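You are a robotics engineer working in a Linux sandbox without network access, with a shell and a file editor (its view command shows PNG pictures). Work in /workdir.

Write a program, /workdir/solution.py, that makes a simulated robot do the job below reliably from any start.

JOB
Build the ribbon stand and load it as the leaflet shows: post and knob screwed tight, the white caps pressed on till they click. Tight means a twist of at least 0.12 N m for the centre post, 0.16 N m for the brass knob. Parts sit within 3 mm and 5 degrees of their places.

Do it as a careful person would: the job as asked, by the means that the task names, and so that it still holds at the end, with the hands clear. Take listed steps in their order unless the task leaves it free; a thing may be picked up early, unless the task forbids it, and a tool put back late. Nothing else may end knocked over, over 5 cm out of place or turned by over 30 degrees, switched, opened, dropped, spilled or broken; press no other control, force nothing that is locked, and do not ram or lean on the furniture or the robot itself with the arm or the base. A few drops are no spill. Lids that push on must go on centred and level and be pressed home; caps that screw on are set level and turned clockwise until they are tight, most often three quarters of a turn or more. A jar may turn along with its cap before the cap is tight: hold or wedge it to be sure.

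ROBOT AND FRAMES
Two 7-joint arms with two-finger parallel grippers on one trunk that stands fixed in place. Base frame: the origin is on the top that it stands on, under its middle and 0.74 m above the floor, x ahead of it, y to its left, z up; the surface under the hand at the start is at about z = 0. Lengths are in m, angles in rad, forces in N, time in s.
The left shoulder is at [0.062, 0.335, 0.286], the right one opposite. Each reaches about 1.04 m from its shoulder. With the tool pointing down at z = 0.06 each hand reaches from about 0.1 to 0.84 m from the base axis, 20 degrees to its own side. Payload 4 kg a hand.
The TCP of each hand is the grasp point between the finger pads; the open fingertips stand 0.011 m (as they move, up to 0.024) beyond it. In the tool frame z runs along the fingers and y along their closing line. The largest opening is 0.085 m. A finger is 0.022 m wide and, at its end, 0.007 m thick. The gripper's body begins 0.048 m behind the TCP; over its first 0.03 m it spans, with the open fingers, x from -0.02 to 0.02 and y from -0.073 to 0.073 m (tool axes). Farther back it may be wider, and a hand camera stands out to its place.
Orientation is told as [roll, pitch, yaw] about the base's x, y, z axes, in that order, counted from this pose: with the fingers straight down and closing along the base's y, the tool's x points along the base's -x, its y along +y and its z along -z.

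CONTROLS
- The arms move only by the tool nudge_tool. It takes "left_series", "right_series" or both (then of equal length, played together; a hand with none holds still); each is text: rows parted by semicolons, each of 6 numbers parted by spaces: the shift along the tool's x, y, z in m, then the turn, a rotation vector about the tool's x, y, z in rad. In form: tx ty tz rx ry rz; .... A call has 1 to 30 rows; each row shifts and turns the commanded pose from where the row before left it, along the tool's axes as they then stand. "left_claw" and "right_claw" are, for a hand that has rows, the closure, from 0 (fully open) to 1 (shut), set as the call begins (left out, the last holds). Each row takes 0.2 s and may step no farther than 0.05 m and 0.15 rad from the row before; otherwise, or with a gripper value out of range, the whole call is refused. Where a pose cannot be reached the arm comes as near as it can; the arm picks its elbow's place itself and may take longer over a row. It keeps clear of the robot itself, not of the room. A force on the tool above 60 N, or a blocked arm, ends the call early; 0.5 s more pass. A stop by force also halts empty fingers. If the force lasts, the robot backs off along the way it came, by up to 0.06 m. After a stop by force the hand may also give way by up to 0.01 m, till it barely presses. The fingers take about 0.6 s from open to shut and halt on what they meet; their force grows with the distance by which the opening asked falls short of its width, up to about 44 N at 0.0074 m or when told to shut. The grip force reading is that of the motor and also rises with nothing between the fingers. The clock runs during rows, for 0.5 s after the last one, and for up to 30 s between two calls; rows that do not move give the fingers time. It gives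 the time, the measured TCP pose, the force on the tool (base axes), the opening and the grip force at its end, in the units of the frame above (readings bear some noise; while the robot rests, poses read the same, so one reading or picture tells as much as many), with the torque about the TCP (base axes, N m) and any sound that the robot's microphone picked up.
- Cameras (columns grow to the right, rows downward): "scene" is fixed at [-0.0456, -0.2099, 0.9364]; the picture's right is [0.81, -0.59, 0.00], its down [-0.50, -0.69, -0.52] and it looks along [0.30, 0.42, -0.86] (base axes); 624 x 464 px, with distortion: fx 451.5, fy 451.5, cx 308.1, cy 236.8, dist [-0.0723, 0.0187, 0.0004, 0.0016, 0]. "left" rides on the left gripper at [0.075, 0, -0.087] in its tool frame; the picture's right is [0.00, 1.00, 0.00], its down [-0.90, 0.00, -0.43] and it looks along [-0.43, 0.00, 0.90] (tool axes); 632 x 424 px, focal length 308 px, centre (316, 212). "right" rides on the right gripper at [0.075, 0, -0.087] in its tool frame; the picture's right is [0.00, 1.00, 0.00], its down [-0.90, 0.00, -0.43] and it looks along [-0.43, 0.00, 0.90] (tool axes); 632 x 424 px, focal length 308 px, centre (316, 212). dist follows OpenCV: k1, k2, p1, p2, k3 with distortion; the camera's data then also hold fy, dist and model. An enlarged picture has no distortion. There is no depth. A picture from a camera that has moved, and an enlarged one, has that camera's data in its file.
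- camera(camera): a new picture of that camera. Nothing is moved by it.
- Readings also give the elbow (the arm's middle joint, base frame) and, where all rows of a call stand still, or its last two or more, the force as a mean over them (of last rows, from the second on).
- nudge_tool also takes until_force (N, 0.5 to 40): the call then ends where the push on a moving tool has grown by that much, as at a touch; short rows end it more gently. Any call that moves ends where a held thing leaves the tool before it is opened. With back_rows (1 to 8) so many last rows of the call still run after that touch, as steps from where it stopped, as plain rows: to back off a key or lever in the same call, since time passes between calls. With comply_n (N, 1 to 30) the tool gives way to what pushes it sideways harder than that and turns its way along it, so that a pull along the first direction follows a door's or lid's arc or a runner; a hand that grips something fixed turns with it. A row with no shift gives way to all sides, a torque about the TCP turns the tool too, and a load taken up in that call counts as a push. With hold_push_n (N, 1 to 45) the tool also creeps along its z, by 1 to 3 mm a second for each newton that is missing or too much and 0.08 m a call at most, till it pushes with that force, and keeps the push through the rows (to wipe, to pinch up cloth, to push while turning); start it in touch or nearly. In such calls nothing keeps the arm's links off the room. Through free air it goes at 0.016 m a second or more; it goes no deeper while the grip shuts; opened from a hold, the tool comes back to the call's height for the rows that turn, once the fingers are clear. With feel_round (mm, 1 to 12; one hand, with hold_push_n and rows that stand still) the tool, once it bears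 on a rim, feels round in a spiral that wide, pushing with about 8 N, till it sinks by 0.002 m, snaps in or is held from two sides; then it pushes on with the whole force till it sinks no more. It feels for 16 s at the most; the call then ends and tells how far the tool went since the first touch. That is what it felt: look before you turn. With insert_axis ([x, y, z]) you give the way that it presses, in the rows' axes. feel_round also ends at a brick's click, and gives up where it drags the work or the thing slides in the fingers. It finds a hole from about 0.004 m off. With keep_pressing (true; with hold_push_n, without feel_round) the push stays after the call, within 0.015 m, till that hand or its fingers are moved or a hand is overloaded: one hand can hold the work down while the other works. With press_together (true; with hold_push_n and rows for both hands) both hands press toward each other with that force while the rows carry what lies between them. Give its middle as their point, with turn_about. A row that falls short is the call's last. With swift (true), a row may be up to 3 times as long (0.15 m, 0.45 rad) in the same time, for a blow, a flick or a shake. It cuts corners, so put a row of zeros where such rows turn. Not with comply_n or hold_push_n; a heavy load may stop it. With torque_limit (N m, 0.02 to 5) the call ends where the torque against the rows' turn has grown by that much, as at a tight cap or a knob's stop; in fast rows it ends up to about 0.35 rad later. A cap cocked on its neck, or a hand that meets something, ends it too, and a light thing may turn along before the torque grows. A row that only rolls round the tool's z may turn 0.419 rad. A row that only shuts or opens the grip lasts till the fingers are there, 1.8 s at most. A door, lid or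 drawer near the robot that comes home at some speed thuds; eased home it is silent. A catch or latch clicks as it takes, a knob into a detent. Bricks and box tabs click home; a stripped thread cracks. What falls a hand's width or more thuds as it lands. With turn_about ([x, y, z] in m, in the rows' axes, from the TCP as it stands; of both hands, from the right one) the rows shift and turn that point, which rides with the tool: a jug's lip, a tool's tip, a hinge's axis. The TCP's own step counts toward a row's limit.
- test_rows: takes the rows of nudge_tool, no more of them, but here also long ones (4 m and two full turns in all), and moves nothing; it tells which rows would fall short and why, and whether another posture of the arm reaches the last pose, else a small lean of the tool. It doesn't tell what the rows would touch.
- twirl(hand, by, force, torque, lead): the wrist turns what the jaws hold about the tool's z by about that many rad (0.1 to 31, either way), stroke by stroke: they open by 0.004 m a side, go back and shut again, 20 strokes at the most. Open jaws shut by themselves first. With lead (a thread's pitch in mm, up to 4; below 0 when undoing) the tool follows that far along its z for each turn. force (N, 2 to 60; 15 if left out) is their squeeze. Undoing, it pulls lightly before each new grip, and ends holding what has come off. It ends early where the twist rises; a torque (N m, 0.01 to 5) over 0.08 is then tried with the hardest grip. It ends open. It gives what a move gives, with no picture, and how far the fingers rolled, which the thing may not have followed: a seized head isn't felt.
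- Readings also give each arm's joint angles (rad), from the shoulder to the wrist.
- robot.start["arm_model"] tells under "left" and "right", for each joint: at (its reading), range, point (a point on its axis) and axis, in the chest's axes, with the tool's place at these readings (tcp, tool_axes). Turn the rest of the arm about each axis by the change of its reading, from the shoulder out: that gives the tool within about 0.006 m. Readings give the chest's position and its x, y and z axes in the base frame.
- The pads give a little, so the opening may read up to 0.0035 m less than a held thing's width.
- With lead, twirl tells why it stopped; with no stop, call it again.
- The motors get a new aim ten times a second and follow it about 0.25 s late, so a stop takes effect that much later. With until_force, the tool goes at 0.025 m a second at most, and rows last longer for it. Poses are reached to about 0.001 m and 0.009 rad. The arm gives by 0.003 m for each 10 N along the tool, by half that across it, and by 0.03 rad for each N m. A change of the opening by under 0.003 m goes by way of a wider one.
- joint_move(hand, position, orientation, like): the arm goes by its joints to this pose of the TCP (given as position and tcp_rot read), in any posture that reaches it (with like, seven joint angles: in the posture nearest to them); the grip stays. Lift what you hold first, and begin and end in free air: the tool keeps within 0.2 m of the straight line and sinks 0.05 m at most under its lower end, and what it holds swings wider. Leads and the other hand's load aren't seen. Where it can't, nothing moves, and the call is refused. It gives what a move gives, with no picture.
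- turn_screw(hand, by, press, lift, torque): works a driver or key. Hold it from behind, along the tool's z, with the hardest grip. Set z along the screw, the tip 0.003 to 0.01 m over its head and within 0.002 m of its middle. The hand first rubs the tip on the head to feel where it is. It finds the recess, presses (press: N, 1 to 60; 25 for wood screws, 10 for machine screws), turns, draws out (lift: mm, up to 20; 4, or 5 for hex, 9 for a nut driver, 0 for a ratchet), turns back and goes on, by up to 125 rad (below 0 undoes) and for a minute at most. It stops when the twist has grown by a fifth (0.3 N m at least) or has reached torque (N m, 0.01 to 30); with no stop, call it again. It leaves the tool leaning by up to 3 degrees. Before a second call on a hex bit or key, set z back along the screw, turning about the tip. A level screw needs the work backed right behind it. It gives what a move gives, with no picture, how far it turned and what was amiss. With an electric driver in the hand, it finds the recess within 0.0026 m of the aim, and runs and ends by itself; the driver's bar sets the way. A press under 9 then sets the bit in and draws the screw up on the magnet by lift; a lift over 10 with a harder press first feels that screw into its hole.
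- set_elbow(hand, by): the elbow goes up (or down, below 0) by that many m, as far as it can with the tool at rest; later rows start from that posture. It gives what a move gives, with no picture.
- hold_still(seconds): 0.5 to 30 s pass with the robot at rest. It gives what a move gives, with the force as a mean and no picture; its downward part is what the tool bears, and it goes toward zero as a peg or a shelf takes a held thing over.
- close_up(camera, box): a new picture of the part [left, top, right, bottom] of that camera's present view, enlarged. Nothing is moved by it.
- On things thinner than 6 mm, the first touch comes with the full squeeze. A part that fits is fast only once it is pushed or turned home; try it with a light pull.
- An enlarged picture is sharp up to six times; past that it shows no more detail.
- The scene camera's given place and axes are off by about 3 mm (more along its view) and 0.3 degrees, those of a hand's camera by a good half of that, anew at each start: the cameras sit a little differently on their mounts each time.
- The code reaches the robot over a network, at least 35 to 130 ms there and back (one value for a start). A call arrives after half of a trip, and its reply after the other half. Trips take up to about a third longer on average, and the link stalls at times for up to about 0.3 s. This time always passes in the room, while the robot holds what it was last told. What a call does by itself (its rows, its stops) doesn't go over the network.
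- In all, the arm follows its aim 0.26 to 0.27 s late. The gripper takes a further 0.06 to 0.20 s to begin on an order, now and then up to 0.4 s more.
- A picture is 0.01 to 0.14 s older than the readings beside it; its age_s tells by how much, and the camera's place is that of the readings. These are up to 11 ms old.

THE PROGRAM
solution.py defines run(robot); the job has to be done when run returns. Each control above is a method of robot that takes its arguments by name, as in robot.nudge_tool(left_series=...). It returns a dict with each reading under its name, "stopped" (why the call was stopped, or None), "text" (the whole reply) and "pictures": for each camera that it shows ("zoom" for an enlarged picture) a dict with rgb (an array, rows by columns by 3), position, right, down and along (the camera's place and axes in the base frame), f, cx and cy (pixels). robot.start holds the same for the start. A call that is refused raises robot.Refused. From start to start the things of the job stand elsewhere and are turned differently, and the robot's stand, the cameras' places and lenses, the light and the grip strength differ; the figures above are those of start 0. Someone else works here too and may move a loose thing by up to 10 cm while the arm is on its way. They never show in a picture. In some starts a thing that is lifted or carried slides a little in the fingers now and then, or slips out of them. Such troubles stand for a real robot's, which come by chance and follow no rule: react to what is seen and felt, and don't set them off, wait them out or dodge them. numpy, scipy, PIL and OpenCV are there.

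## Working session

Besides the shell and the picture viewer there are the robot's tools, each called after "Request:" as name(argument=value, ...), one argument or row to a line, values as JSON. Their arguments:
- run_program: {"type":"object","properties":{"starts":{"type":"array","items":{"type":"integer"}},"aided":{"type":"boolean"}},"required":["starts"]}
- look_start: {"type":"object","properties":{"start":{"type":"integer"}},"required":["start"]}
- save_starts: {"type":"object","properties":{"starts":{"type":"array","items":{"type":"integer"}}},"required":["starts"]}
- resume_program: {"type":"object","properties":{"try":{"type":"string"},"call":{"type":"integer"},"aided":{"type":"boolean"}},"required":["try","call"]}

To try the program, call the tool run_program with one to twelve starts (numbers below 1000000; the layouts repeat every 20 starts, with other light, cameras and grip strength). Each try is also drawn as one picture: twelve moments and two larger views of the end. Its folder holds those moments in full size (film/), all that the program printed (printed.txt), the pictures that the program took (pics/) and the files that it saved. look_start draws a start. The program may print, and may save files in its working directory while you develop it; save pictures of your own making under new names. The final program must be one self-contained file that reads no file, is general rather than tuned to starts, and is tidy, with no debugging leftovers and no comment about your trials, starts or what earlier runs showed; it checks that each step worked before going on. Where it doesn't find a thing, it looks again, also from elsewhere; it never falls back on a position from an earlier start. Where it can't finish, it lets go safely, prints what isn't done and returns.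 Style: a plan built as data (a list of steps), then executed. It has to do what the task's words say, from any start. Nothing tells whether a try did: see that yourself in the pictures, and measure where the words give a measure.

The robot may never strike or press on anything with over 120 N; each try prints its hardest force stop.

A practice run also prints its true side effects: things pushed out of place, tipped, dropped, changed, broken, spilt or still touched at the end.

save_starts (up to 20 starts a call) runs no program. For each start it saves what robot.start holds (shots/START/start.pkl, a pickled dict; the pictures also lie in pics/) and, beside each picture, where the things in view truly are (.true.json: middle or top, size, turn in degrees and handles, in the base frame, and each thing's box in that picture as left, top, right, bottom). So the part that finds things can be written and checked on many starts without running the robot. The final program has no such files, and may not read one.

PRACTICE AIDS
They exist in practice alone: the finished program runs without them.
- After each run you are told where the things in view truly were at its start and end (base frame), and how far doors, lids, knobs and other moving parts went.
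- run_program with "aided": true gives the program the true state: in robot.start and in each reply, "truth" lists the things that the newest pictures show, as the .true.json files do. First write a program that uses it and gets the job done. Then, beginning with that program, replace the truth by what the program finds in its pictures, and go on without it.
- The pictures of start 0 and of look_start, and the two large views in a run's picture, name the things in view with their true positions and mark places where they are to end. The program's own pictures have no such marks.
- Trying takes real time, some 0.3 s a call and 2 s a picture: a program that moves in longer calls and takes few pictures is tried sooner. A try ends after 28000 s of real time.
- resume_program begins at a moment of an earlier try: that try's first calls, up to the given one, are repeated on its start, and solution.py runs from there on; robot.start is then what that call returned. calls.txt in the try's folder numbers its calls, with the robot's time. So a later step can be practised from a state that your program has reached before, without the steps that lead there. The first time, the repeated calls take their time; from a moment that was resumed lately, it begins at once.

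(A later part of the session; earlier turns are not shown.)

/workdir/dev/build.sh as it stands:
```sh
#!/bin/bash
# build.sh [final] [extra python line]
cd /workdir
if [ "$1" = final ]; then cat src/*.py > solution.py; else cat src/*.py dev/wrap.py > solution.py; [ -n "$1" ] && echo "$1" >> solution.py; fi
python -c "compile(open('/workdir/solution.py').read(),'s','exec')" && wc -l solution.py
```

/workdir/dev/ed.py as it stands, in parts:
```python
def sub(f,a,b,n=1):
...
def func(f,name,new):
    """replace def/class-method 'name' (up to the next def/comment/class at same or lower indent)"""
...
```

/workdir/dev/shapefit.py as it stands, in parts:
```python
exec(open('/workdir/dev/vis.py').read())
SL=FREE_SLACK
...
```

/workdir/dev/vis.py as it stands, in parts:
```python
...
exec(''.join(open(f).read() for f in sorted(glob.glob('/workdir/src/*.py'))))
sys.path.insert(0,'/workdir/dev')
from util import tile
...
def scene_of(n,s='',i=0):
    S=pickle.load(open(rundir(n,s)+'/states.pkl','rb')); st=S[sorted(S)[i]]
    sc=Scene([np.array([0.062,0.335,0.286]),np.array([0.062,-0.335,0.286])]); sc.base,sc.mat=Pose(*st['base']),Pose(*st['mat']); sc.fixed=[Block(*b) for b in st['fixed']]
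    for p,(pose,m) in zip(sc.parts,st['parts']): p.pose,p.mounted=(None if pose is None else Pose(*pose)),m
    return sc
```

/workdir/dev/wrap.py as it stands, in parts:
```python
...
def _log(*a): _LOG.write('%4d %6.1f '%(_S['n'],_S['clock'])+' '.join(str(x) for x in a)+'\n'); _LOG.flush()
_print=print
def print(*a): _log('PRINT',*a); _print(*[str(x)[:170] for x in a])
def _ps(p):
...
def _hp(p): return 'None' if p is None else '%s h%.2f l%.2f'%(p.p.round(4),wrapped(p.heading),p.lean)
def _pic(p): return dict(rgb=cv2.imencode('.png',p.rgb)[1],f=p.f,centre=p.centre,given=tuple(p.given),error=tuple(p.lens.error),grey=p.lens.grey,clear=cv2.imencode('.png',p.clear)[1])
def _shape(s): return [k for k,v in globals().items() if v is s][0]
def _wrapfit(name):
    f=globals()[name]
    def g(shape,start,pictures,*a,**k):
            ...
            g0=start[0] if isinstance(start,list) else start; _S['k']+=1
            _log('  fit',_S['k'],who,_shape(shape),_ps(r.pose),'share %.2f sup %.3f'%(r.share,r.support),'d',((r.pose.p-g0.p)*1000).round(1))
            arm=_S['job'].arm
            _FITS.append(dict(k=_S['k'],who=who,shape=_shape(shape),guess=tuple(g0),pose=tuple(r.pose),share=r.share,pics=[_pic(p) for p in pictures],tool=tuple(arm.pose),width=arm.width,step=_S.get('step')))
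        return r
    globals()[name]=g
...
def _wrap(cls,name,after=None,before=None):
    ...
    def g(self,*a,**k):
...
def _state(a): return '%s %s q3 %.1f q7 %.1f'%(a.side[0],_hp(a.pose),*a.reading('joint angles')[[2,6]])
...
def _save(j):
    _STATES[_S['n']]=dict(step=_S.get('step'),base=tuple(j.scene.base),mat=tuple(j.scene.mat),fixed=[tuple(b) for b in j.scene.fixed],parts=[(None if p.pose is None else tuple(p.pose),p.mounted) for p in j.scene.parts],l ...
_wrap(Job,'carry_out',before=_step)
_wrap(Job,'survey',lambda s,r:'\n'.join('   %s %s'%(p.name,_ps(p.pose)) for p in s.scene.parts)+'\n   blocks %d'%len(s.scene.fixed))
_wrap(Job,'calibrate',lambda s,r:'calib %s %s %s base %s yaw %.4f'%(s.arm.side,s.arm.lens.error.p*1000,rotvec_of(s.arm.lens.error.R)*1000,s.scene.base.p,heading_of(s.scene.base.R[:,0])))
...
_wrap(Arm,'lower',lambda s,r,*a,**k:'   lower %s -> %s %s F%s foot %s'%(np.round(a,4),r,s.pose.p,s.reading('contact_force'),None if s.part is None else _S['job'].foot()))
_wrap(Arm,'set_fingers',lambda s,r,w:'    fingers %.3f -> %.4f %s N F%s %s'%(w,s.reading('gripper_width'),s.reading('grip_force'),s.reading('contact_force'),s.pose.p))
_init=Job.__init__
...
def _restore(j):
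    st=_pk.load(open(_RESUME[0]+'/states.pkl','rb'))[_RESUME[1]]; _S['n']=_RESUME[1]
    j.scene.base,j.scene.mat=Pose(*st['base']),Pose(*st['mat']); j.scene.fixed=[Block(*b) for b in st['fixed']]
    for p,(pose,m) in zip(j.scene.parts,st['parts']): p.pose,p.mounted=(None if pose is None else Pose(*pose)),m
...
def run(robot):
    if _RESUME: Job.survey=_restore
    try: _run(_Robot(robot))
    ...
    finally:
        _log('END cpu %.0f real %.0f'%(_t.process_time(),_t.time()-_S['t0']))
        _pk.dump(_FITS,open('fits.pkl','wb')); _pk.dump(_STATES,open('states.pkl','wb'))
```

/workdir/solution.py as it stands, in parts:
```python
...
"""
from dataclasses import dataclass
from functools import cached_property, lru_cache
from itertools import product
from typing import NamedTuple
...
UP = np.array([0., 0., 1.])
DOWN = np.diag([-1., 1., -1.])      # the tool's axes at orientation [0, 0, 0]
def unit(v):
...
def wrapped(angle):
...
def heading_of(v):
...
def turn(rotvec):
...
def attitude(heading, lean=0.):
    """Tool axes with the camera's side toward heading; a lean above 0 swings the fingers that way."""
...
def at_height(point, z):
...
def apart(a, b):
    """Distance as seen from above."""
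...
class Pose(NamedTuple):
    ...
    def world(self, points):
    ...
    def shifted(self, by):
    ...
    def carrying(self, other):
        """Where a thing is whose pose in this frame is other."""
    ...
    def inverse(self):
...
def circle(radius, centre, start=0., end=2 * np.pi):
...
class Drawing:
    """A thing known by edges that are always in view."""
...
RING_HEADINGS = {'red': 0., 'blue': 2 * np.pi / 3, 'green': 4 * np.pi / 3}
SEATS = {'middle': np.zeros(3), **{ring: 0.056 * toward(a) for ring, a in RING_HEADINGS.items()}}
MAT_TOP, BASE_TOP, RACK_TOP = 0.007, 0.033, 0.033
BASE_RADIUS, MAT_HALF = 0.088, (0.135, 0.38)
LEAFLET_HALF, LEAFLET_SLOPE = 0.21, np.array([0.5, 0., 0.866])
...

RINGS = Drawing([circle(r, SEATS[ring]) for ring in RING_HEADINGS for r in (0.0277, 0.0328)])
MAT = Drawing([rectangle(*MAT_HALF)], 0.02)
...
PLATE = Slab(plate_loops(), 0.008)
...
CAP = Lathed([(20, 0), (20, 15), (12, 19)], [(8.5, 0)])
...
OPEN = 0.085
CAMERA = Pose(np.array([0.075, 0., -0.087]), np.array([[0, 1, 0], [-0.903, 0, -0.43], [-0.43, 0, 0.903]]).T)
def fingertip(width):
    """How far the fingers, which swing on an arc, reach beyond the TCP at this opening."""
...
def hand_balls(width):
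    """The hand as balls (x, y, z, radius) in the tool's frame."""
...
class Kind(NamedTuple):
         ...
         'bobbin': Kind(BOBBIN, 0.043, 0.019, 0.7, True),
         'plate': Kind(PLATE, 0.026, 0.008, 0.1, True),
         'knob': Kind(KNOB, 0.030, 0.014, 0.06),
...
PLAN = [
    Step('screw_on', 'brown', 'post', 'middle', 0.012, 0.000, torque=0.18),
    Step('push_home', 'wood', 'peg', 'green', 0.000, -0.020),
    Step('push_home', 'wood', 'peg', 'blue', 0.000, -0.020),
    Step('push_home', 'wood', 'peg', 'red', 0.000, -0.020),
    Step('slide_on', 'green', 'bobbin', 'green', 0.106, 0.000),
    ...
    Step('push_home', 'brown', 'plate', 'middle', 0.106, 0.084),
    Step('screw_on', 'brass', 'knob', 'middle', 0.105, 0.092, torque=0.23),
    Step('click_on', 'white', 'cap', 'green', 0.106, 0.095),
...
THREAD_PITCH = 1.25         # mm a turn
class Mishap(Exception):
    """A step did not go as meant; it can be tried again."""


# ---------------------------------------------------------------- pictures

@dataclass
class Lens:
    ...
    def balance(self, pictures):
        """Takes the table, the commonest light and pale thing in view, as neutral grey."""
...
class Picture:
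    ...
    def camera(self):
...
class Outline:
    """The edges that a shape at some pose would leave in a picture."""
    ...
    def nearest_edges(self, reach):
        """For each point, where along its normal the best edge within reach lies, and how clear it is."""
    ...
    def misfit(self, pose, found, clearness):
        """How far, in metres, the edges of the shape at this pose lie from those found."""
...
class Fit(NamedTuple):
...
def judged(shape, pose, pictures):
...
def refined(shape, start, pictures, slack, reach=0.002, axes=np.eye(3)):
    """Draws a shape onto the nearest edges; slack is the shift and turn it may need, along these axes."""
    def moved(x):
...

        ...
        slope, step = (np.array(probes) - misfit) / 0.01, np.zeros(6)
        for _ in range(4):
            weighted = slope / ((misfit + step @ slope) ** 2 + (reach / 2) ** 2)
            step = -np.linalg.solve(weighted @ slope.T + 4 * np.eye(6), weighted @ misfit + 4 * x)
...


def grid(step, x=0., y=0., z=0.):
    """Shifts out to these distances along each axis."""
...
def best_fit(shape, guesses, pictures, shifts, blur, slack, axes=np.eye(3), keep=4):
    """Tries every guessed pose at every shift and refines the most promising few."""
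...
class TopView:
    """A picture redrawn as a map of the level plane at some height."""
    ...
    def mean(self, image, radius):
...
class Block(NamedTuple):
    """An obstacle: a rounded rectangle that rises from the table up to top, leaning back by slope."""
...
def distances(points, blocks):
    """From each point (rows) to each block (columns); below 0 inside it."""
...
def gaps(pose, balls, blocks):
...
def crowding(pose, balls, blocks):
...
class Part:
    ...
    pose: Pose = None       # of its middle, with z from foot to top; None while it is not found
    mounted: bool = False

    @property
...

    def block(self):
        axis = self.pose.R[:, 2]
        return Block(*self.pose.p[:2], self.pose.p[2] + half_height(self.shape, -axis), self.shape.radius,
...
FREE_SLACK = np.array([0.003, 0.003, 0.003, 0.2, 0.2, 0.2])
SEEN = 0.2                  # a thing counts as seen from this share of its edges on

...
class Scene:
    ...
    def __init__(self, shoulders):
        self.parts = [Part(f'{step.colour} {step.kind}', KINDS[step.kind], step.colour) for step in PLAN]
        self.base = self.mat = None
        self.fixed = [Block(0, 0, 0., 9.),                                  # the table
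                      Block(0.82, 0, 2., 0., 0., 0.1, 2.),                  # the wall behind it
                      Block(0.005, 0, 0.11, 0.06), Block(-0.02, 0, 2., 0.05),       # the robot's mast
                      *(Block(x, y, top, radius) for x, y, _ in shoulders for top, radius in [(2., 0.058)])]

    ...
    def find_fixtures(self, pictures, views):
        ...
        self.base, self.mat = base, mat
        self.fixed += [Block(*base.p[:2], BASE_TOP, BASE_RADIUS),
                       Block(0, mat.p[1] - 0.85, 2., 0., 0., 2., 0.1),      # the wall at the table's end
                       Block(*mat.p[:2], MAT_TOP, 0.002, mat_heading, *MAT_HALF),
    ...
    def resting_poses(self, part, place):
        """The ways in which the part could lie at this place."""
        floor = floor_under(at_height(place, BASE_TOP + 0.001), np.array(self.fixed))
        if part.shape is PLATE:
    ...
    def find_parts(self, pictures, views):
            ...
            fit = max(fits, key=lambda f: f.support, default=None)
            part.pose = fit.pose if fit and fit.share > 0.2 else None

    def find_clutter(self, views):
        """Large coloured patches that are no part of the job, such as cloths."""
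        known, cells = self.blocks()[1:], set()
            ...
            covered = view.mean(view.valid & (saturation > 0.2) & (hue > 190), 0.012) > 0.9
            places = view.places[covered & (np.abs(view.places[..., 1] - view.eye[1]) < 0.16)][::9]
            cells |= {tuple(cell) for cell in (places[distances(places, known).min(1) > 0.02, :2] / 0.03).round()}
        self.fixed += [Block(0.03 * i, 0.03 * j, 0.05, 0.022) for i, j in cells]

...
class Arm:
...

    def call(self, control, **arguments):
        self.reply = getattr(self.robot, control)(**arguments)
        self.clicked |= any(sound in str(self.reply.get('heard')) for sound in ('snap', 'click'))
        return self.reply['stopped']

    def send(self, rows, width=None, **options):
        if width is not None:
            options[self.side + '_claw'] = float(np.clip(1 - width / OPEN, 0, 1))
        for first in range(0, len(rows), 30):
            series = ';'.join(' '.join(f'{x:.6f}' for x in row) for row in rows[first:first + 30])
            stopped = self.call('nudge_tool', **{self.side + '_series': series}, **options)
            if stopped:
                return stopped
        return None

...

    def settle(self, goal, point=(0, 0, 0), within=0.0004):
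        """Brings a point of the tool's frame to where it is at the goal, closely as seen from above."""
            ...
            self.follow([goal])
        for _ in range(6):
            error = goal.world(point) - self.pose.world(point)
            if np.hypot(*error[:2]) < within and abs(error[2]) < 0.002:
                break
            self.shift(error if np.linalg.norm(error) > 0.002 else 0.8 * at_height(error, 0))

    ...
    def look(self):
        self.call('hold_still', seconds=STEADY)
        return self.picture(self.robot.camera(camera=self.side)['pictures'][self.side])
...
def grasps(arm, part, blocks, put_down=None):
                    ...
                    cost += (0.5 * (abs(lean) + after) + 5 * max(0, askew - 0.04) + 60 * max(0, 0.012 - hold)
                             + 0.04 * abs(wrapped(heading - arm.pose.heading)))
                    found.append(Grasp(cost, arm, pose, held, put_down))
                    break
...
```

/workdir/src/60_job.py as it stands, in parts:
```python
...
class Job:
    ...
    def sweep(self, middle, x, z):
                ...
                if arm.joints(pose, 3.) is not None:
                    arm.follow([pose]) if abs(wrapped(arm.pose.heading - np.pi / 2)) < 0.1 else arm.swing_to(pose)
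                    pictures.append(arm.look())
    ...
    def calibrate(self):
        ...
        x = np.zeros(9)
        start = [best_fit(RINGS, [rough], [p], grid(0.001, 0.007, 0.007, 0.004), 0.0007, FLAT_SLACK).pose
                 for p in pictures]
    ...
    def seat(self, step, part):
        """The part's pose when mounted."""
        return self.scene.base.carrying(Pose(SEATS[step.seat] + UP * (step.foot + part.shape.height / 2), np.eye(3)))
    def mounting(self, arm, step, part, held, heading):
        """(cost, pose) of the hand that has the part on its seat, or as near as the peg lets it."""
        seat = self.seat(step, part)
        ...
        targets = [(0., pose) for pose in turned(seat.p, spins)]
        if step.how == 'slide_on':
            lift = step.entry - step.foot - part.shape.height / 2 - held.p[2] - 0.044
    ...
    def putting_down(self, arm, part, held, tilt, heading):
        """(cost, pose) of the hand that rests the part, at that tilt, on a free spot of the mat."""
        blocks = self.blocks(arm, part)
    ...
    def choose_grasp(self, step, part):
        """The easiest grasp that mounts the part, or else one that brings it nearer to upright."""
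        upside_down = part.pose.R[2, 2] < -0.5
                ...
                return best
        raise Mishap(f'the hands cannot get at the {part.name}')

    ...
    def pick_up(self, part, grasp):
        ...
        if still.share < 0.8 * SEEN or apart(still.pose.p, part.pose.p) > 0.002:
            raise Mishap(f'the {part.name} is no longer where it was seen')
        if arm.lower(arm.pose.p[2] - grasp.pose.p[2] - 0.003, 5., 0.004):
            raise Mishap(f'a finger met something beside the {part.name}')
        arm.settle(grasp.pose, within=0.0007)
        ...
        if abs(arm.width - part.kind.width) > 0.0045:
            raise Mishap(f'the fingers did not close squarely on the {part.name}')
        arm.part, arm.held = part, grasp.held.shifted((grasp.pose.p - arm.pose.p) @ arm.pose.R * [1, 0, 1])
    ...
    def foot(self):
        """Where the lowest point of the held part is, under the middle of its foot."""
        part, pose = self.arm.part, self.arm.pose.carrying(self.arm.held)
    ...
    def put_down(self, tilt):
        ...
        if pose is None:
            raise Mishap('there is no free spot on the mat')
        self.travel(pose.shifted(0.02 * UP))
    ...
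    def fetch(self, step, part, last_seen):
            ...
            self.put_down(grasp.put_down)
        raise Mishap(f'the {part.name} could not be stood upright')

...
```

```bash
cd /workdir && python - <<'E'
import sys; sys.path.insert(0,'dev')
from ed import *
# shapes, plan
sub('20',"BASE_RADIUS, MAT_HALF = 0.088,","BASE_RADIUS, MAT_HALF = 0.0895,")
sub('20',"RINGS = Drawing([circle(r, SEATS[ring]) for ring in RING_HEADINGS for r in (0.0277, 0.0328)])",
 "BASE = Drawing([circle(BASE_RADIUS, SEATS['middle'])]\n               + [circle(r, SEATS[ring]) for ring in RING_HEADINGS for r in (0.0277, 0.0328)], 0.012)")
sub('45',"best_fit(RINGS,","best_fit(BASE,")
sub('45',"SEEN = 0.2 ","SEEN = 0.28")
sub('27',"Kind(PLATE, 0.026","Kind(PLATE, 0.028")
sub('27',"torque=0.18","torque=0.17"); sub('27',"torque=0.23","torque=0.22")
# room
sub('40',"""    mounted: bool = False
""","""    last_seen: np.ndarray = None
    mounted: bool = False
    spoilt: tuple = ()      # poses of the hand in grasps that failed
    setbacks: int = 0
""")
sub('40',"""    def block(self):
""","""    def ends(self, pose):
        return pose.world(np.outer([-0.5, 0.5], UP * self.shape.height))

    def block(self):
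""")
# scene
sub('45',"        self.base = self.mat = None\n","        self.base = self.mat = None\n        self.clutter = []\n")
sub('45',"*(Block(x, y, top, radius) for x, y, _ in shoulders for top, radius in [(2., 0.058)])]","*(Block(x, y, 2., 0.058) for x, y, _ in shoulders)]")
func('45','blocks','''
    def ground(self):
        """The blocks of all that is no loose part."""
        return np.array(self.fixed + ([] if self.base is None else [Block(*self.base.p[:2], BASE_TOP, BASE_RADIUS)]))

    def blocks(self, without=None):
        parts = [part.block() for part in self.parts if part.pose is not None and part is not without]
        clutter = [cell for cell in self.clutter
                   if without is None or without.pose is None or apart(cell, without.pose.p) > without.shape.radius + 0.02]
        return np.array([*self.ground(), *parts, *clutter])

    def move_base(self, base):
        for part in self.parts:
            if part.mounted:
                part.pose = base.carrying(self.base.inverse().carrying(part.pose))
        self.base = base
''')
sub('45',"floor_under(at_height(place, BASE_TOP + 0.001), np.array(self.fixed))","floor_under(place + 0.015 * UP, self.ground())")
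sub('45',"""        self.fixed += [Block(*base.p[:2], BASE_TOP, BASE_RADIUS),
                       Block(0, mat""","""        self.fixed += [Block(0, mat""")
sub('45',"""            part.pose = fit.pose if fit and fit.share > 0.2 else None
""","""            part.pose = fit.pose if fit and fit.share > 0.2 else None
            if part.shape is PLATE and part.pose is not None and part.pose.p[2] > 0.02:
                self.fixed.append(Block(*part.pose.p[:2], 0.023, 0.035))        # the disc that it rests on
""")
sub('45',"view.eye[1]) < 0.16)]","view.eye[1]) < 0.25)]")
sub('45',"self.fixed += [Block(0.03 * i, 0.03 * j, 0.05, 0.022) for i, j in cells]","self.clutter = [Block(0.03 * i, 0.03 * j, 0.05, 0.022) for i, j in cells]")
# arm
func('50','call','''
    def call(self, control, **arguments):
        """Runs a control; returns why it was stopped, if it was."""
        try:
            self.reply = getattr(self.robot, control)(**arguments)
        except self.robot.Refused as refusal:
            raise Mishap(f'the robot refused a move ({refusal})') from refusal
        self.clicked |= any(sound in str(self.reply.get('heard')) for sound in ('snap', 'click'))
        if self.part is not None and self.width < self.part.kind.width - 0.007:
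            lost, self.part, self.held = self.part, None, None
            lost.pose, lost.last_seen = None, self.pose.p
            raise Mishap(f'the {lost.name} slipped out of the fingers')
        return self.reply['stopped']
''')
sub('50',"point=(0, 0, 0), within=0.0004)","point=(0, 0, 0))")
sub('50',"for _ in range(6):\n            error","for _ in range(4):\n            error")
sub('50',"< within and","< 0.0007 and")
sub('50',"0.8 * at_height(error, 0)","0.7 * at_height(error, 0)")
func('50','swing_to','''
    def swing_to(self, pose, like=None):
        """Goes by the joints, into the plain posture that joints() describes or one like the given."""
        like = self.joints(pose, np.pi) if like is None else like
        self.call('joint_move', hand=self.side, position=pose.p.tolist(), like=like.tolist(),
                  orientation=Rotation.from_matrix(pose.R @ DOWN).as_euler('xyz').tolist())

    def untwist(self, pose):
        """Brings an upper arm that has wandered round back, in steps so small that the hand stays at the pose."""
        now = self.reading('joint angles')
        for like in np.linspace(now, self.joints(pose, np.pi), int(abs(now[2]) / 0.5) + 1)[1:]:
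            self.swing_to(pose, like)
''')
# grasp
sub('55',"""                             + 0.04 * abs(wrapped(heading - arm.pose.heading)))""","""                             + 0.04 * abs(wrapped(heading - arm.pose.heading))
                             + sum(2 * (pose.R[:, 1] @ bad.R[:, 1]) ** 6 for bad in part.spoilt if apart(bad.p, pose.p) < 0.02))""")
sub('dev/wrap.py',"fixed=[tuple(b) for b in j.scene.fixed]","fixed=[tuple(b) for b in j.scene.fixed],clutter=[tuple(b) for b in j.scene.clutter]")
sub('dev/wrap.py',"j.scene.fixed=[Block(*b) for b in st['fixed']]","j.scene.fixed=[Block(*b) for b in st['fixed']]; j.scene.clutter=[Block(*b) for b in st['clutter']]")
sub('dev/vis.py',"sc.fixed=[Block(*b) for b in st['fixed']]","sc.fixed=[Block(*b) for b in st['fixed']]; sc.clutter=[Block(*b) for b in st.get('clutter',[])]")
sub('dev/wrap.py',"len(s.scene.fixed)","len(s.scene.clutter)")
sub('dev/wrap.py',"'d',((r.pose.p-g0.p)*1000).round(1))","'d',((r.pose.p-g0.p)*1000).round(1),_true(r.pose.p))")
sub('dev/wrap.py',"step=_S.get('step')))\n        return r","step=_S.get('step'),truth=_S.get('truth')))\n        return r")
sub('dev/wrap.py',"def _wrapfit(name):","""def _true(p):
    T=[np.array(t['centre'])-p for t in _S.get('truth') or [] if 'centre' in t]; d=min(T,key=np.linalg.norm,default=None)
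    return '' if d is None or np.linalg.norm(d)>0.02 else 'true-fit %s'%(d*1000).round(1)
def _wrapfit(name):""")
sub('dev/wrap.py',"rgb=cv2.imencode('.png',p.rgb)[1]","rgb=cv2.imencode('.jpg',p.rgb,[cv2.IMWRITE_JPEG_QUALITY,97,cv2.IMWRITE_JPEG_SAMPLING_FACTOR,cv2.IMWRITE_JPEG_SAMPLING_FACTOR_444])[1]")
E
cat > src/60_finder.py <<'E'
# ---------------------------------------------------------------- getting about and looking

class Looker:
    """Moves the hands about the table, one at a time, and finds things with their cameras."""

    def __init__(self, robot):
        self.arms = self.left, self.right = Arm(robot, 'left'), Arm(robot, 'right')
        self.scene = Scene([arm.shoulder for arm in self.arms])
        self.middle = (self.left.pose.p[1] + self.right.pose.p[1]) / 2      # the y of the workplace
        self.arm = None         # the arm at work; the other one is at rest

    def blocks(self, arm, without=None):
        other = self.right if arm is self.left else self.left
        span = (other.rest(self.middle).p - other.shoulder) / 2
        middle = other.shoulder + span
        return np.r_[self.scene.blocks(without), [Block(*middle[:2], 2., 0.11, heading_of(span), np.hypot(*span[:2]))]]

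    def use(self, arm):
        if self.arm not in (arm, None):
            self.travel(self.arm.rest(self.middle))
        self.arm = arm

    def travel(self, goal, width=None):
        """Moves clear of everything; the fingers narrow to width on the way, or widen to it at the end."""
        arm = self.arm
        route = arm.route(goal, self.blocks(arm, arm.part), arm.balls())
        if route is None:
            raise NoWay('there is no free way for the hand')
        widen = width is not None and width > arm.width + 0.002
        arm.follow(route, None if widen else width)
        if widen:
            arm.set_fingers(width)

    def viewpoints(self, arm, point, depth, earlier=(), heading=None):
        """Yields (cost, pose) for an open hand that sees the point from that depth, and from a new side."""
        heading = arm.pose.heading if heading is None else heading
        blocks, hiding, options = self.blocks(arm), self.sight_blocks(arm, point), []
        for spin, lean, x, y, back in product(wrapped(SPINS[::2]), (0, 0.4, -0.4), (0.01, 0.06), (0.07, -0.07),
                                              (0, 0.05, 0.1, 0.15)):
            R = attitude(heading + spin, lean)
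            pose = Pose(point - R @ [x, y, depth + back], R)
            way = unit(pose.world(CAMERA.p) - point)
            alike = sum(max(0, way @ unit(picture.camera.p - point) - 0.8) for picture in earlier)
            options.append((0.2 * abs(spin) + 0.5 * abs(lean) + 4 * back + 6 * alike + 3 * max(0, 0.8 - way[2])
                            + 0.3 * np.linalg.norm(pose.p - arm.reading('position')), pose))
        for cost, pose in sorted(options, key=lambda option: option[0]):
            if (pose.p[2] <= HIGHEST and arm.joints(pose, 2.6) is not None
                    and gaps(pose, hand_balls(OPEN), blocks).min() > 0.025
                    and in_sight(pose.world(CAMERA.p), point + 0.005 * UP, hiding)):
                yield cost, pose

    def sight_blocks(self, arm, point):
        """What could hide a thing at this point, grown so that all of a small thing stays in view."""
        blocks = self.blocks(arm)
        away = distances(at_height(point, 0), blocks)[0]
        blocks[:, 3] += np.clip(away - 0.015, 0, 0.012)
        return blocks[away > 0.002]

    def choose_eye(self, point, depth):
        """Changes to the other arm where that sees the point much better."""
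        def cost(arm):
            return next(self.viewpoints(arm, point, depth), [np.inf])[0] + 0.4 * (arm is not self.arm)

        if cost(self.arm) > 0.7:
            self.use(min(sorted(self.arms, key=lambda arm: arm is not self.arm), key=cost))

    def go_and_see(self, point, depth, earlier=(), heading=None):
        for _, pose in islice(self.viewpoints(self.arm, point, depth, earlier, heading), 6):
            with suppress(NoWay):
                self.travel(pose, OPEN)
                self.arm.untwist(pose)
                return
        raise NoWay('the place cannot be seen')

    # -- the workplace

    def sweep(self, middle, x):
        """Pictures of the whole table from above; both arms end at rest."""
        pictures = []
        for arm in (self.right, self.left):
            for count in range(4):
                y = middle + 0.14 * (arm.sign * count - (arm is self.right))
                pose = Pose(np.array([x, y, HIGHEST]), attitude(np.pi / 2))
                if arm.joints(pose, 3.) is None:
                    continue
                if abs(wrapped(arm.pose.heading - pose.heading)) > 0.1:
                    arm.swing_to(pose)
                else:
                    arm.follow([pose])
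                pictures.append(arm.look())
            arm.follow([arm.rest(self.middle)])
        return pictures

    def survey(self):
        pictures = []
        for x, offset in ((0.32, 0.), (0.38, -0.04), (0.26, 0.05)):
            pictures += self.sweep(self.middle + offset, x)
            for arm in self.arms:
                arm.lens.balance([picture for picture in pictures if picture.lens is arm.lens])
            try:
                self.scene.find_fixtures(pictures, [TopView(picture) for picture in pictures])
                break
            except Mishap as mishap:
                print(f'Looking again, as {mishap}.')
        else:
            raise Mishap('the workplace was not recognised')
        self.middle = self.scene.base.p[1]
        for arm in (self.right, self.left):
            self.use(arm)
            self.calibrate()
        views = [TopView(picture) for picture in pictures]
        self.scene.find_parts(pictures, views)
        self.scene.find_clutter(views)

    def take_stock(self):
        """Makes sure of the parts that were not seen, or are hard to tell, from high up."""
        for part in self.scene.parts:
            if part.pose is None or part.shape is CAP:
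                with suppress(Mishap):
                    self.locate(part)

    def calibrate(self):
        """Learns how the camera sits on the hand, and just where the base is, from all round the base."""
        arm, rough, pictures = self.arm, self.scene.base, []
        outward = heading_of(rough.p - arm.shoulder)
        for spin, depth in ((-2.2, 0.09), (-0.8, 0.2), (0.6, 0.09), (2., 0.17)):
            self.go_and_see(rough.p, depth, pictures, outward - arm.sign * spin)
            pictures.append(arm.look())

        def base_for(x):
            arm.lens.error = Pose(0.002 * x[:3], turn(0.004 * x[3:6]))
            return Pose(rough.p + [*0.005 * x[6:8], 0], turn(UP * 0.02 * x[8]) @ rough.R)

        def misfits(x):
            return np.concatenate([0.3 * x] + [o.misfit(base_for(x), *e) / 0.0003 for o, e in zip(outlines, edges)])

        x = np.zeros(9)
        poses = [best_fit(BASE, [rough], [p], grid(0.001, 0.007, 0.007, 0.004), 0.0007, FLAT_SLACK).pose
                 for p in pictures]
        for reach in (0.001, 0.001, 0.0007):
            outlines = [Outline(BASE, pose, picture) for pose, picture in zip(poses, pictures)]
            edges = [outline.nearest_edges(reach) for outline in outlines]
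            x = least_squares(misfits, x, loss='soft_l1').x
            poses = [base_for(x)] * len(pictures)
        self.scene.base = base_for(x)

    def check_base(self):
        """Follows the base, which stands loose, from a hand that is over it."""
        base = self.scene.base
        picture = self.arm.zoom(circle(BASE_RADIUS, base.p), 0.005)
        fit = best_fit(BASE, [base], [picture], grid(0.001, 0.004, 0.004), 0.0007, LEVEL_SLACK)
        if fit.share < BASE_SEEN:
            guesses = turned(base.p, heading_of(base.R[:, 0]) + np.arange(-1, 1.01, 0.08))
            fit = best_fit(BASE, guesses, [self.arm.look()], grid(0.004, 0.11, 0.11), 0.002, LEVEL_SLACK)
        if fit.share >= BASE_SEEN:
            self.scene.move_base(fit.pose)

    # -- single parts

    def inspect(self, part, guesses, spread):
        """The best fit near these guesses in close pictures from two sides, or None."""
        point, pictures = guesses[0].p, []
        depth = 0.06 + max(part.shape.height / 2, part.shape.radius) + spread
        ends = np.concatenate([part.ends(guess) for guess in guesses])
        self.choose_eye(point, depth)
        for _ in range(2):
            self.go_and_see(point, depth, pictures)
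            pictures.append(self.arm.zoom(ends, part.shape.radius + spread + 0.005))
        shifts = grid(0.0025, spread, spread, 0.005) if spread < 0.02 else grid(0.004, spread, spread)
        rough = best_fit(part.shape, guesses, pictures, shifts, 0.0012 + spread / 100, FREE_SLACK, keep=6)
        pose = refined(part.shape, rough.pose, pictures, FREE_SLACK, 0.001).pose
        shares = [judged(part.shape, pose, [picture]).share for picture in pictures]
        if np.mean(shares) < SEEN or min(shares) < 0.7 * SEEN:
            return None
        return Pose(pose.p, pose.R @ turn([np.pi, 0, 0])) if part.kind.reversible and pose.R[2, 2] < 0 else pose

    def measure(self, part, guesses, spread=0.0125):
        """Looks closely for the part near these guesses; tells whether it is there."""
        part.pose = self.inspect(part, guesses, spread)
        for twin in self.scene.parts:
            if (twin is not part and twin.shape is part.shape and twin.pose is not None and part.pose is not None
                    and np.linalg.norm(twin.pose.p - part.pose.p) < part.shape.radius):
                part.pose = None
        return part.pose is not None

    def locate(self, part):
        """Finds the part: where it is thought to be, then round there, then all over the table."""
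        scene, long = self.scene, part.shape.height > 0.05
        if part.pose is not None:
            part.last_seen = part.pose.p
            standing = long and part.pose.R[2, 2] > 0.9
            if self.measure(part, [part.pose] + ([] if standing else scene.resting_poses(part, part.pose.p))):
                return
        last_seen, tried = scene.base.p if part.last_seen is None else part.last_seen, []
        areas = [np.array([x, self.middle + y, 0.02]) for x in (0.15, 0.45) for y in np.arange(-0.55, 0.4, 0.18)]
        for area in [at_height(last_seen, 0.02)] + sorted(areas, key=lambda a: apart(a, last_seen)):
            with suppress(NoWay):
                self.choose_eye(area, 0.2)
                self.go_and_see(area, 0.2)
                for place in scene.sightings([TopView(self.arm.look())], part.colour, min(part.shape.radius, 0.03))[:2]:
                    if all(apart(place, other) > 0.01 + 0.03 * long for other in tried):
                        tried.append(place)
                        if self.measure(part, scene.resting_poses(part, place), 0.06 if long else 0.0175):
                            return
        raise Mishap(f'the {part.name} was not found')


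E
cat > src/65_handler.py <<'E'
# ---------------------------------------------------------------- handling parts

ATTEMPTS = 6
GRIP_SLACK = np.array([0.001, 0.0003, 0.0004, 0.01, 0.02, 0.02])       # along and about the tool's axes


class Handler(Looker):
    """Picks parts up, stands them upright and lets go of them."""

    def seat(self, step, part):
        """The part's pose when mounted."""
        return self.scene.base.carrying(Pose(SEATS[step.seat] + UP * (step.foot + part.shape.height / 2), np.eye(3)))

    def mounting(self, arm, step, part, held, heading):
        """(cost, pose) of the hand that has the part on its seat, or as near as the peg lets it."""
        seat = self.seat(step, part)
        if part.shape is PLATE:
            spins = heading_of(seat.R[:, 0]) + SPINS[::8]
        else:
            spins = heading_of(attitude(heading, slant_of(held)) @ held.R[:, 0]) + SPINS
        targets = [(0., pose) for pose in turned(seat.p, spins)]
        if step.how == 'slide_on':
            lift = step.entry - step.foot - part.shape.height / 2 - held.p[2] - 0.042
            targets += [(1.5, pose) for pose in turned(seat.p + UP * lift, spins) if lift > 0]
        return best_placing(arm, part, held, targets, step.entry - step.foot + 0.015, self.blocks(arm, part), heading)

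    def putting_down(self, arm, part, held, tilt, heading):
        """(cost, pose) of the hand that rests the part, at that tilt, on a free spot of the mat."""
        blocks = self.blocks(arm, part)
        spots = self.scene.mat.world(grid(0.04, 0.08, 0.32)) * [1, 1, 0] + UP * MAT_TOP
        room = distances(spots, blocks[blocks[:, 2] > 0.015]).min(1)
        costs = 0.1 / room.clip(0.001, 0.15) + np.abs(apart(spots, arm.shoulder) - 0.42)
        R = attitude(0., slant_of(held) + tilt) @ held.R
        lift = UP * half_height(part.shape, R[:, 2])
        targets = [(costs[i], Pose(spots[i] + lift + 0.001 * UP, turn(UP * spin) @ R))
                   for i in costs.argsort()[:8] if room[i] > part.shape.radius + 0.01 for spin in SPINS[::2]]
        return best_placing(arm, part, held, targets, 0.04, blocks, heading)

    def choose_grasp(self, step, part):
        """The easiest grasp that mounts the part, or else one that brings it nearer to upright."""
        upside_down = part.pose.R[2, 2] < -0.5
        for tilts in ([None], [0.], [np.pi / 2, -np.pi / 2], [np.pi] * int(upside_down)):
            best = Grasp(np.inf, None, None, None)
            for arm, tilt in product(sorted(self.arms, key=lambda arm: arm is not self.arm), tilts):
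                change, slants = 0.5 * (arm is not self.arm), set()
                for grasp in grasps(arm, part, self.blocks(arm, part), tilt) if change < best.cost else []:
                    slant = round(slant_of(grasp.held), 1), part.shape is PLATE and grasp.held.p[0] > 0
                    if grasp.cost + change < best.cost and slant not in slants:
                        slants.add(slant)
                        cost, _ = (self.mounting(arm, step, part, grasp.held, grasp.pose.heading) if tilt is None else
                                   self.putting_down(arm, part, grasp.held, tilt, grasp.pose.heading))
                        best = min(best, grasp._replace(cost=grasp.cost + change + cost), key=lambda g: g.cost)
            if best.cost < np.inf:
                return best
        raise Mishap(f'the hands cannot get at the {part.name}')

    def pick_up(self, part, grasp):
        self.use(grasp.arm)
        arm, spoilt = self.arm, part.spoilt
        part.spoilt += (grasp.pose,)
        over = part.block().top + 0.018 - grasp.pose.world([0, 0, fingertip(part.kind.width)])[2]
        self.travel(grasp.pose.shifted(UP * over), opening_for(part))
        arm.settle(grasp.pose.shifted(UP * (over - 0.004)))
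        picture = arm.zoom(part.ends(part.pose), part.shape.radius + 0.01)
        still = refined(part.shape, part.pose, [picture], LEVEL_SLACK, 0.0015)
        if still.share < 0.7 * SEEN or apart(still.pose.p, part.pose.p) > 0.0025:
            part.spoilt = spoilt if part.setbacks < 2 else part.spoilt
            raise Mishap(f'the {part.name} is no longer where it was seen')
        if arm.lower(arm.pose.p[2] - grasp.pose.p[2] - 0.003, 5., 0.004):
            raise Mishap(f'a finger met something beside the {part.name}')
        arm.settle(grasp.pose)
        arm.set_fingers(0.)
        if not -0.005 < arm.width - part.kind.width < 0.003:
            raise Mishap(f'the fingers did not close squarely on the {part.name}')
        arm.part, arm.held = part, grasp.held.shifted((grasp.pose.p - arm.pose.p) @ arm.pose.R * [1, 0, 1])
        self.lift_clear()
        part.spoilt = ()

    def foot(self):
        """Where the lowest point of the held part is, under the middle of its foot."""
        part, pose = self.arm.part, self.arm.pose.carrying(self.arm.held)
        return at_height(part.ends(pose)[0], pose.p[2] - half_height(part.shape, pose.R[:, 2]))

    def lift_clear(self):
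        """Lifts the held part straight off, or out of, whatever is under it."""
        blocks, foot = self.blocks(self.arm, self.arm.part), self.foot()
        beneath = (distances(at_height(foot, 0), blocks)[0] < 0.001) & (blocks[:, 2] < 0.16)
        self.arm.shift(UP * max(0., blocks[beneath, 2].max() + 0.015 - foot[2]))

    def check_grip(self):
        """Measures how the part sits in the fingers, where it may have sunk or swung."""
        arm, part = self.arm, self.arm.part
        picture = arm.zoom(part.ends(arm.pose.carrying(arm.held)), part.shape.radius + 0.012)
        expected, pads = arm.pose.carrying(arm.held), arm.pose.world([0, 0, 0.01])
        swung = [Pose(pads + R @ (expected.p - pads), R @ expected.R)
                 for R in turn(np.outer(np.arange(-0.3, 0.31, 0.02), arm.pose.R[:, 1]))]
        still = refined(part.shape, expected, [picture], GRIP_SLACK, 0.001, arm.pose.R)
        slid = best_fit(part.shape, swung, [picture], grid(0.0007, z=0.012), 0.0005, GRIP_SLACK, arm.pose.R)
        arm.held = arm.pose.inverse().carrying((slid if slid.share > still.share + 0.07 else still).pose)

    def let_go(self):
        arm, part = self.arm, self.arm.part
        part.pose = arm.pose.carrying(arm.held)
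        arm.part = arm.held = None
        arm.set_fingers(opening_for(part))

    def withdraw(self, part):
        """Raises the open fingers until they are above the part."""
        arm = self.arm
        arm.shift(UP * (part.block().top + 0.02 - arm.pose.world([0, 0, fingertip(arm.width)])[2]))

    def put_down(self, tilts):
        """Rests the held part on the mat, at the first of these tilts that is possible."""
        arm, part = self.arm, self.arm.part
        self.check_grip()
        poses = (self.putting_down(arm, part, arm.held, tilt, arm.pose.heading)[1] for tilt in tilts)
        pose = next((pose for pose in poses if pose is not None), None)
        if pose is None:
            raise Mishap('there is no free spot on the mat')
        self.travel(pose.shifted(0.02 * UP))
        arm.lower(0.026, 2.5, 0.0012)
        self.let_go()
        self.withdraw(part)

    def fetch(self, step, part):
        """Ends with the located part in a hand, held so that it can be mounted."""
        for _ in range(ATTEMPTS):
            grasp = self.choose_grasp(step, part)
            self.pick_up(part, grasp)
            if grasp.put_down is None:
                return
            self.put_down([grasp.put_down])
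            self.locate(part)
        raise Mishap(f'the {part.name} could not be stood upright')

    def free_hand(self):
        """After a mishap: puts down what the hand holds, or else opens and raises it."""
        arm = self.arm
        with suppress(Mishap):
            arm.call('hold_still', seconds=1.)      # shows whether the part is still there
        if arm.part is not None:
            self.lift_clear()
            self.put_down([0., np.pi / 2, -np.pi / 2, np.pi])
        else:
            if arm.reading('grip_force') > 3:
                arm.set_fingers(min(OPEN, arm.width + FINGER_ROOM))
            arm.shift(UP * np.clip(HIGHEST - arm.pose.p[2], 0, 0.07))


E
git -C /workdir status >/dev/null 2>&1 || git init -q /workdir/src
rm src/60_job.py
cat > src/70_job.py <<'E'
# ---------------------------------------------------------------- doing the job

def likeliest(misses):
    """The offset from a seat at which a part is most likely to go in, after misses at these offsets."""
    offsets = grid(0.0003, 0.004, 0.004)
    chance = np.exp(-apart(offsets, 0 * UP) / 0.001)
    for miss in misses:
        chance *= 1 - 0.85 * np.exp(-(apart(offsets, miss) / 0.0011) ** 4)
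    return offsets[chance.argmax()]


class Job(Handler):
    def engage(self, step, short_by):
        """Lowers the held part onto its seat, by touch, until its foot is at most short_by from its end."""
        arm, part, entry, misses = self.arm, self.arm.part, BASE_TOP + step.entry, []

        def lined_up(height):
            """The hand's pose with the foot at this height over the seat, the foot in it, and its lowest height."""
            _, seated = self.mounting(arm, step, part, arm.held, arm.pose.heading)
            if seated is None:
                raise Mishap(f'the {part.name} sits too crooked in the fingers')
            foot = part.ends(arm.held)[0]
            return seated.shifted(UP * (height - seated.world(foot)[2])), foot, seated.world(foot)[2]

        self.travel(lined_up(entry + 0.02)[0])
        for _ in range(4):
            self.check_base()
            self.check_grip()
            above = lined_up(entry + 0.004)[0]
            if apart(above.p, arm.pose.p) > 0.006 or abs(wrapped(above.heading - arm.pose.heading)) > 0.1:
                self.travel(above.shifted(0.016 * UP))
            height, allowed = entry + 0.004, len(misses) + 3
            while len(misses) < allowed:
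                pose, foot, lowest = lined_up(height)
                arm.settle(pose.shifted(likeliest(misses) * (height > entry - 0.03)), foot)
                far = height - lowest > 0.03
                if far:
                    touched = arm.lower(min(height - lowest - 0.007, max(height - entry + 0.032, entry - height)), 3., 0.003)
                else:
                    touched = arm.lower(height - lowest + 0.003 * (lowest < BASE_TOP + step.foot + 0.001), 3.)
                if not far and self.foot()[2] < lowest + short_by:
                    return
                if touched or not far:
                    misses.append(self.foot() - self.seat(step, part).p)
                    arm.shift(UP * np.clip(entry + 0.004 - self.foot()[2], 0.003, 0.014))
                height = self.foot()[2]
            self.lift_clear()
        raise Mishap(f'the {part.name} does not go onto its seat')

    def set_on(self, step, part, short_by):
        """Fetches the part and lets go of it on its seat; the fingers stay round it."""
        self.fetch(step, part)
        self.engage(step, short_by)
        self.let_go()

    def is_set_on(self, step, part):
        """Whether the part is on its seat, even if not yet home."""
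        return (apart(part.pose.p, self.seat(step, part).p) < 0.005 and part.pose.R[2, 2] > 0.97
                and BASE_TOP + step.foot - 0.004 < part.ends(part.pose)[0, 2] < BASE_TOP + step.entry - 0.002)

    def reach_over(self, part, height, width):
        """Brings an empty hand straight down over a part that is set on, until its fingertips are at that height."""
        place = at_height(part.pose.p, height + fingertip(width))
        poses = [Pose(place, attitude(self.arm.pose.heading + spin)) for spin in sorted(wrapped(SPINS), key=abs)]
        blocks = self.blocks(self.arm, part)
        pose = min(poses, key=lambda pose: self.arm.strain(pose) + crowding(pose, hand_balls(width), blocks))
        above = pose.shifted(UP * max(0.01, part.block().top + 0.015 - height))
        self.travel(above, width)
        self.arm.settle(above)
        if self.arm.lower(self.arm.pose.p[2] - place[2], 5., 0.003):
            raise Mishap(f'a finger met something beside the {part.name}')

    # -- the ways of mounting that PLAN names

    def push_home(self, step, part):
        self.set_on(step, part, 0.005)
        self.withdraw(part)

    def slide_on(self, step, part):
        self.set_on(step, part, 0.005)
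        self.withdraw(part)

    def click_on(self, step, part):
        for arm in self.arms:
            arm.clicked = False
        if not self.is_set_on(step, part):
            self.fetch(step, part)
            self.engage(step, 0.006)
            if not self.arm.clicked:
                self.arm.lower(0.008, 6., 0.001)
            self.let_go()
            self.withdraw(part)
        if not self.arm.clicked:
            self.reach_over(part, part.block().top + 0.005, 0.)
            self.arm.lower(0.018, 14., 0.001)
            self.withdraw(part)

    def screw_on(self, step, part):
        if self.is_set_on(step, part):
            self.reach_over(part, part.ends(part.pose)[0, 2] + part.kind.grip - 0.007, opening_for(part))
        else:
            self.set_on(step, part, step.entry - step.foot - 0.0028)
        arm, stopped = self.arm, None
        arm.settle(Pose(at_height(self.scene.base.p, arm.pose.p[2]), attitude(arm.pose.heading)))
        for _ in range(4):
            stopped = stopped or arm.call('twirl', hand=arm.side, by=31., force=20., torque=step.torque, lead=THREAD_PITCH)
        self.withdraw(part)
        if 'rose to the torque' not in str(stopped):
            raise Mishap(f'the {part.name} did not come tight ({stopped})')

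    # -- steps

    def confirm(self, step, part):
        """Looks whether the part sits in its place."""
        seat = part.pose = self.seat(step, part)
        if not self.measure(part, [seat], 0.005):
            part.pose = seat
            raise Mishap(f'the {part.name} is not seen in its place')
        off = part.pose.p - seat.p
        if np.hypot(*off[:2]) > 0.0024 + 0.003 * bool(step.torque) or abs(off[2]) > 0.0022 or part.pose.R[2, 2] < np.cos(0.075):
            raise Mishap(f'the {part.name} does not sit right')
        part.mounted = True

    def carry_out(self, step):
        alike = [p for p in self.scene.parts if p.name == f'{step.colour} {step.kind}' and not p.mounted]
        for attempt in range(ATTEMPTS + len(alike)):
            part = min(alike, key=lambda p: (p.pose is None or not self.is_set_on(step, p), p.setbacks // 2))
            try:
                if attempt:
                    self.free_hand()
                self.locate(part)
                getattr(self, step.how)(step, part)
                self.confirm(step, part)
                return
            except Mishap as mishap:
                part.setbacks += 1
                print(f'Setback: {mishap}.')
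        raise Mishap(f'the {part.name} could not be mounted')

    def leave(self):
        """Ends with the hands empty and clear of everything."""
        if self.arm is None:
            return
        with suppress(Mishap):
            self.free_hand()
        with suppress(Mishap):
            if self.arm.part is not None:
                part = self.arm.part
                self.arm.lower(self.foot()[2], 2.5, 0.003)
                self.let_go()
                self.withdraw(part)
        with suppress(Mishap):
            self.travel(self.arm.rest(self.middle))


def run(robot):
    job, steps = Job(robot), list(PLAN)
    try:
        job.survey()
        job.take_stock()
        while steps:
            job.carry_out(steps[0])
            steps.pop(0)
        print('The ribbon stand is built and loaded.')
    except Mishap as mishap:
        print(f'Stopping, as {mishap}. Not mounted: ' + ', '.join(f'{step.colour} {step.kind}' for step in steps) + '.')
    job.leave()
E
python - <<'E'
import sys; sys.path.insert(0,'/workdir/dev')
from ed import *
sub('00',"from dataclasses","from contextlib import suppress\nfrom dataclasses")
sub('00',"import product","import islice, product")
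sub('27','''tried again."""
''','''tried again."""


class NoWay(Mishap):
    """The hand cannot get to a place; it has not moved."""
''')
sub('/workdir/dev/wrap.py',"if _RESUME: Job.survey=_restore","if _RESUME: Job.survey=_restore; Job.take_stock=lambda s:None")
sub('/workdir/dev/wrap.py',"_wrap(Arm,'set_fingers'","_wrap(Arm,'swing_to',lambda s,r,g,*a:'    swing %s err %s'%(_state(s),((s.pose.p-g.p)*1000).round(1)))\n_wrap(Job,'inspect',lambda s,r,*a:'   inspect -> %s'%_ps(r))\n_wrap(Arm,'set_fingers'")
sub('/workdir/dev/wrap.py',"def print(*a): _log('PRINT',*a); _print(*[str(x)[:170] for x in a])","def print(*a): _log('PRINT',*a); str(a[0]).startswith('Setback') or _print(*[str(x)[:100] for x in a])")
sub('/workdir/dev/wrap.py',"_log('END cpu %.0f real %.0f'%(_t.process_time(),_t.time()-_S['t0']))","import resource; _log('END cpu %.0f real %.0f mem %d'%(_t.process_time(),_t.time()-_S['t0'],resource.getrusage(0).ru_maxrss//1024))")
E
cd /workdir; dev/build.sh; python -m pyflakes solution.py 2>&1 | head; free -m; df -h /workdir | tail -1; du -sh runs
```

```text
1644 solution.py
python3.13: No module named pyflakes
               total        used        free      shared  buff/cache   available
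Mem:            3984         343        3428          13         437        3641
Swap:              0           0           0
/dev/vda        252G  2.1G   80G   3% /
643M	runsbash: git: command not found
```

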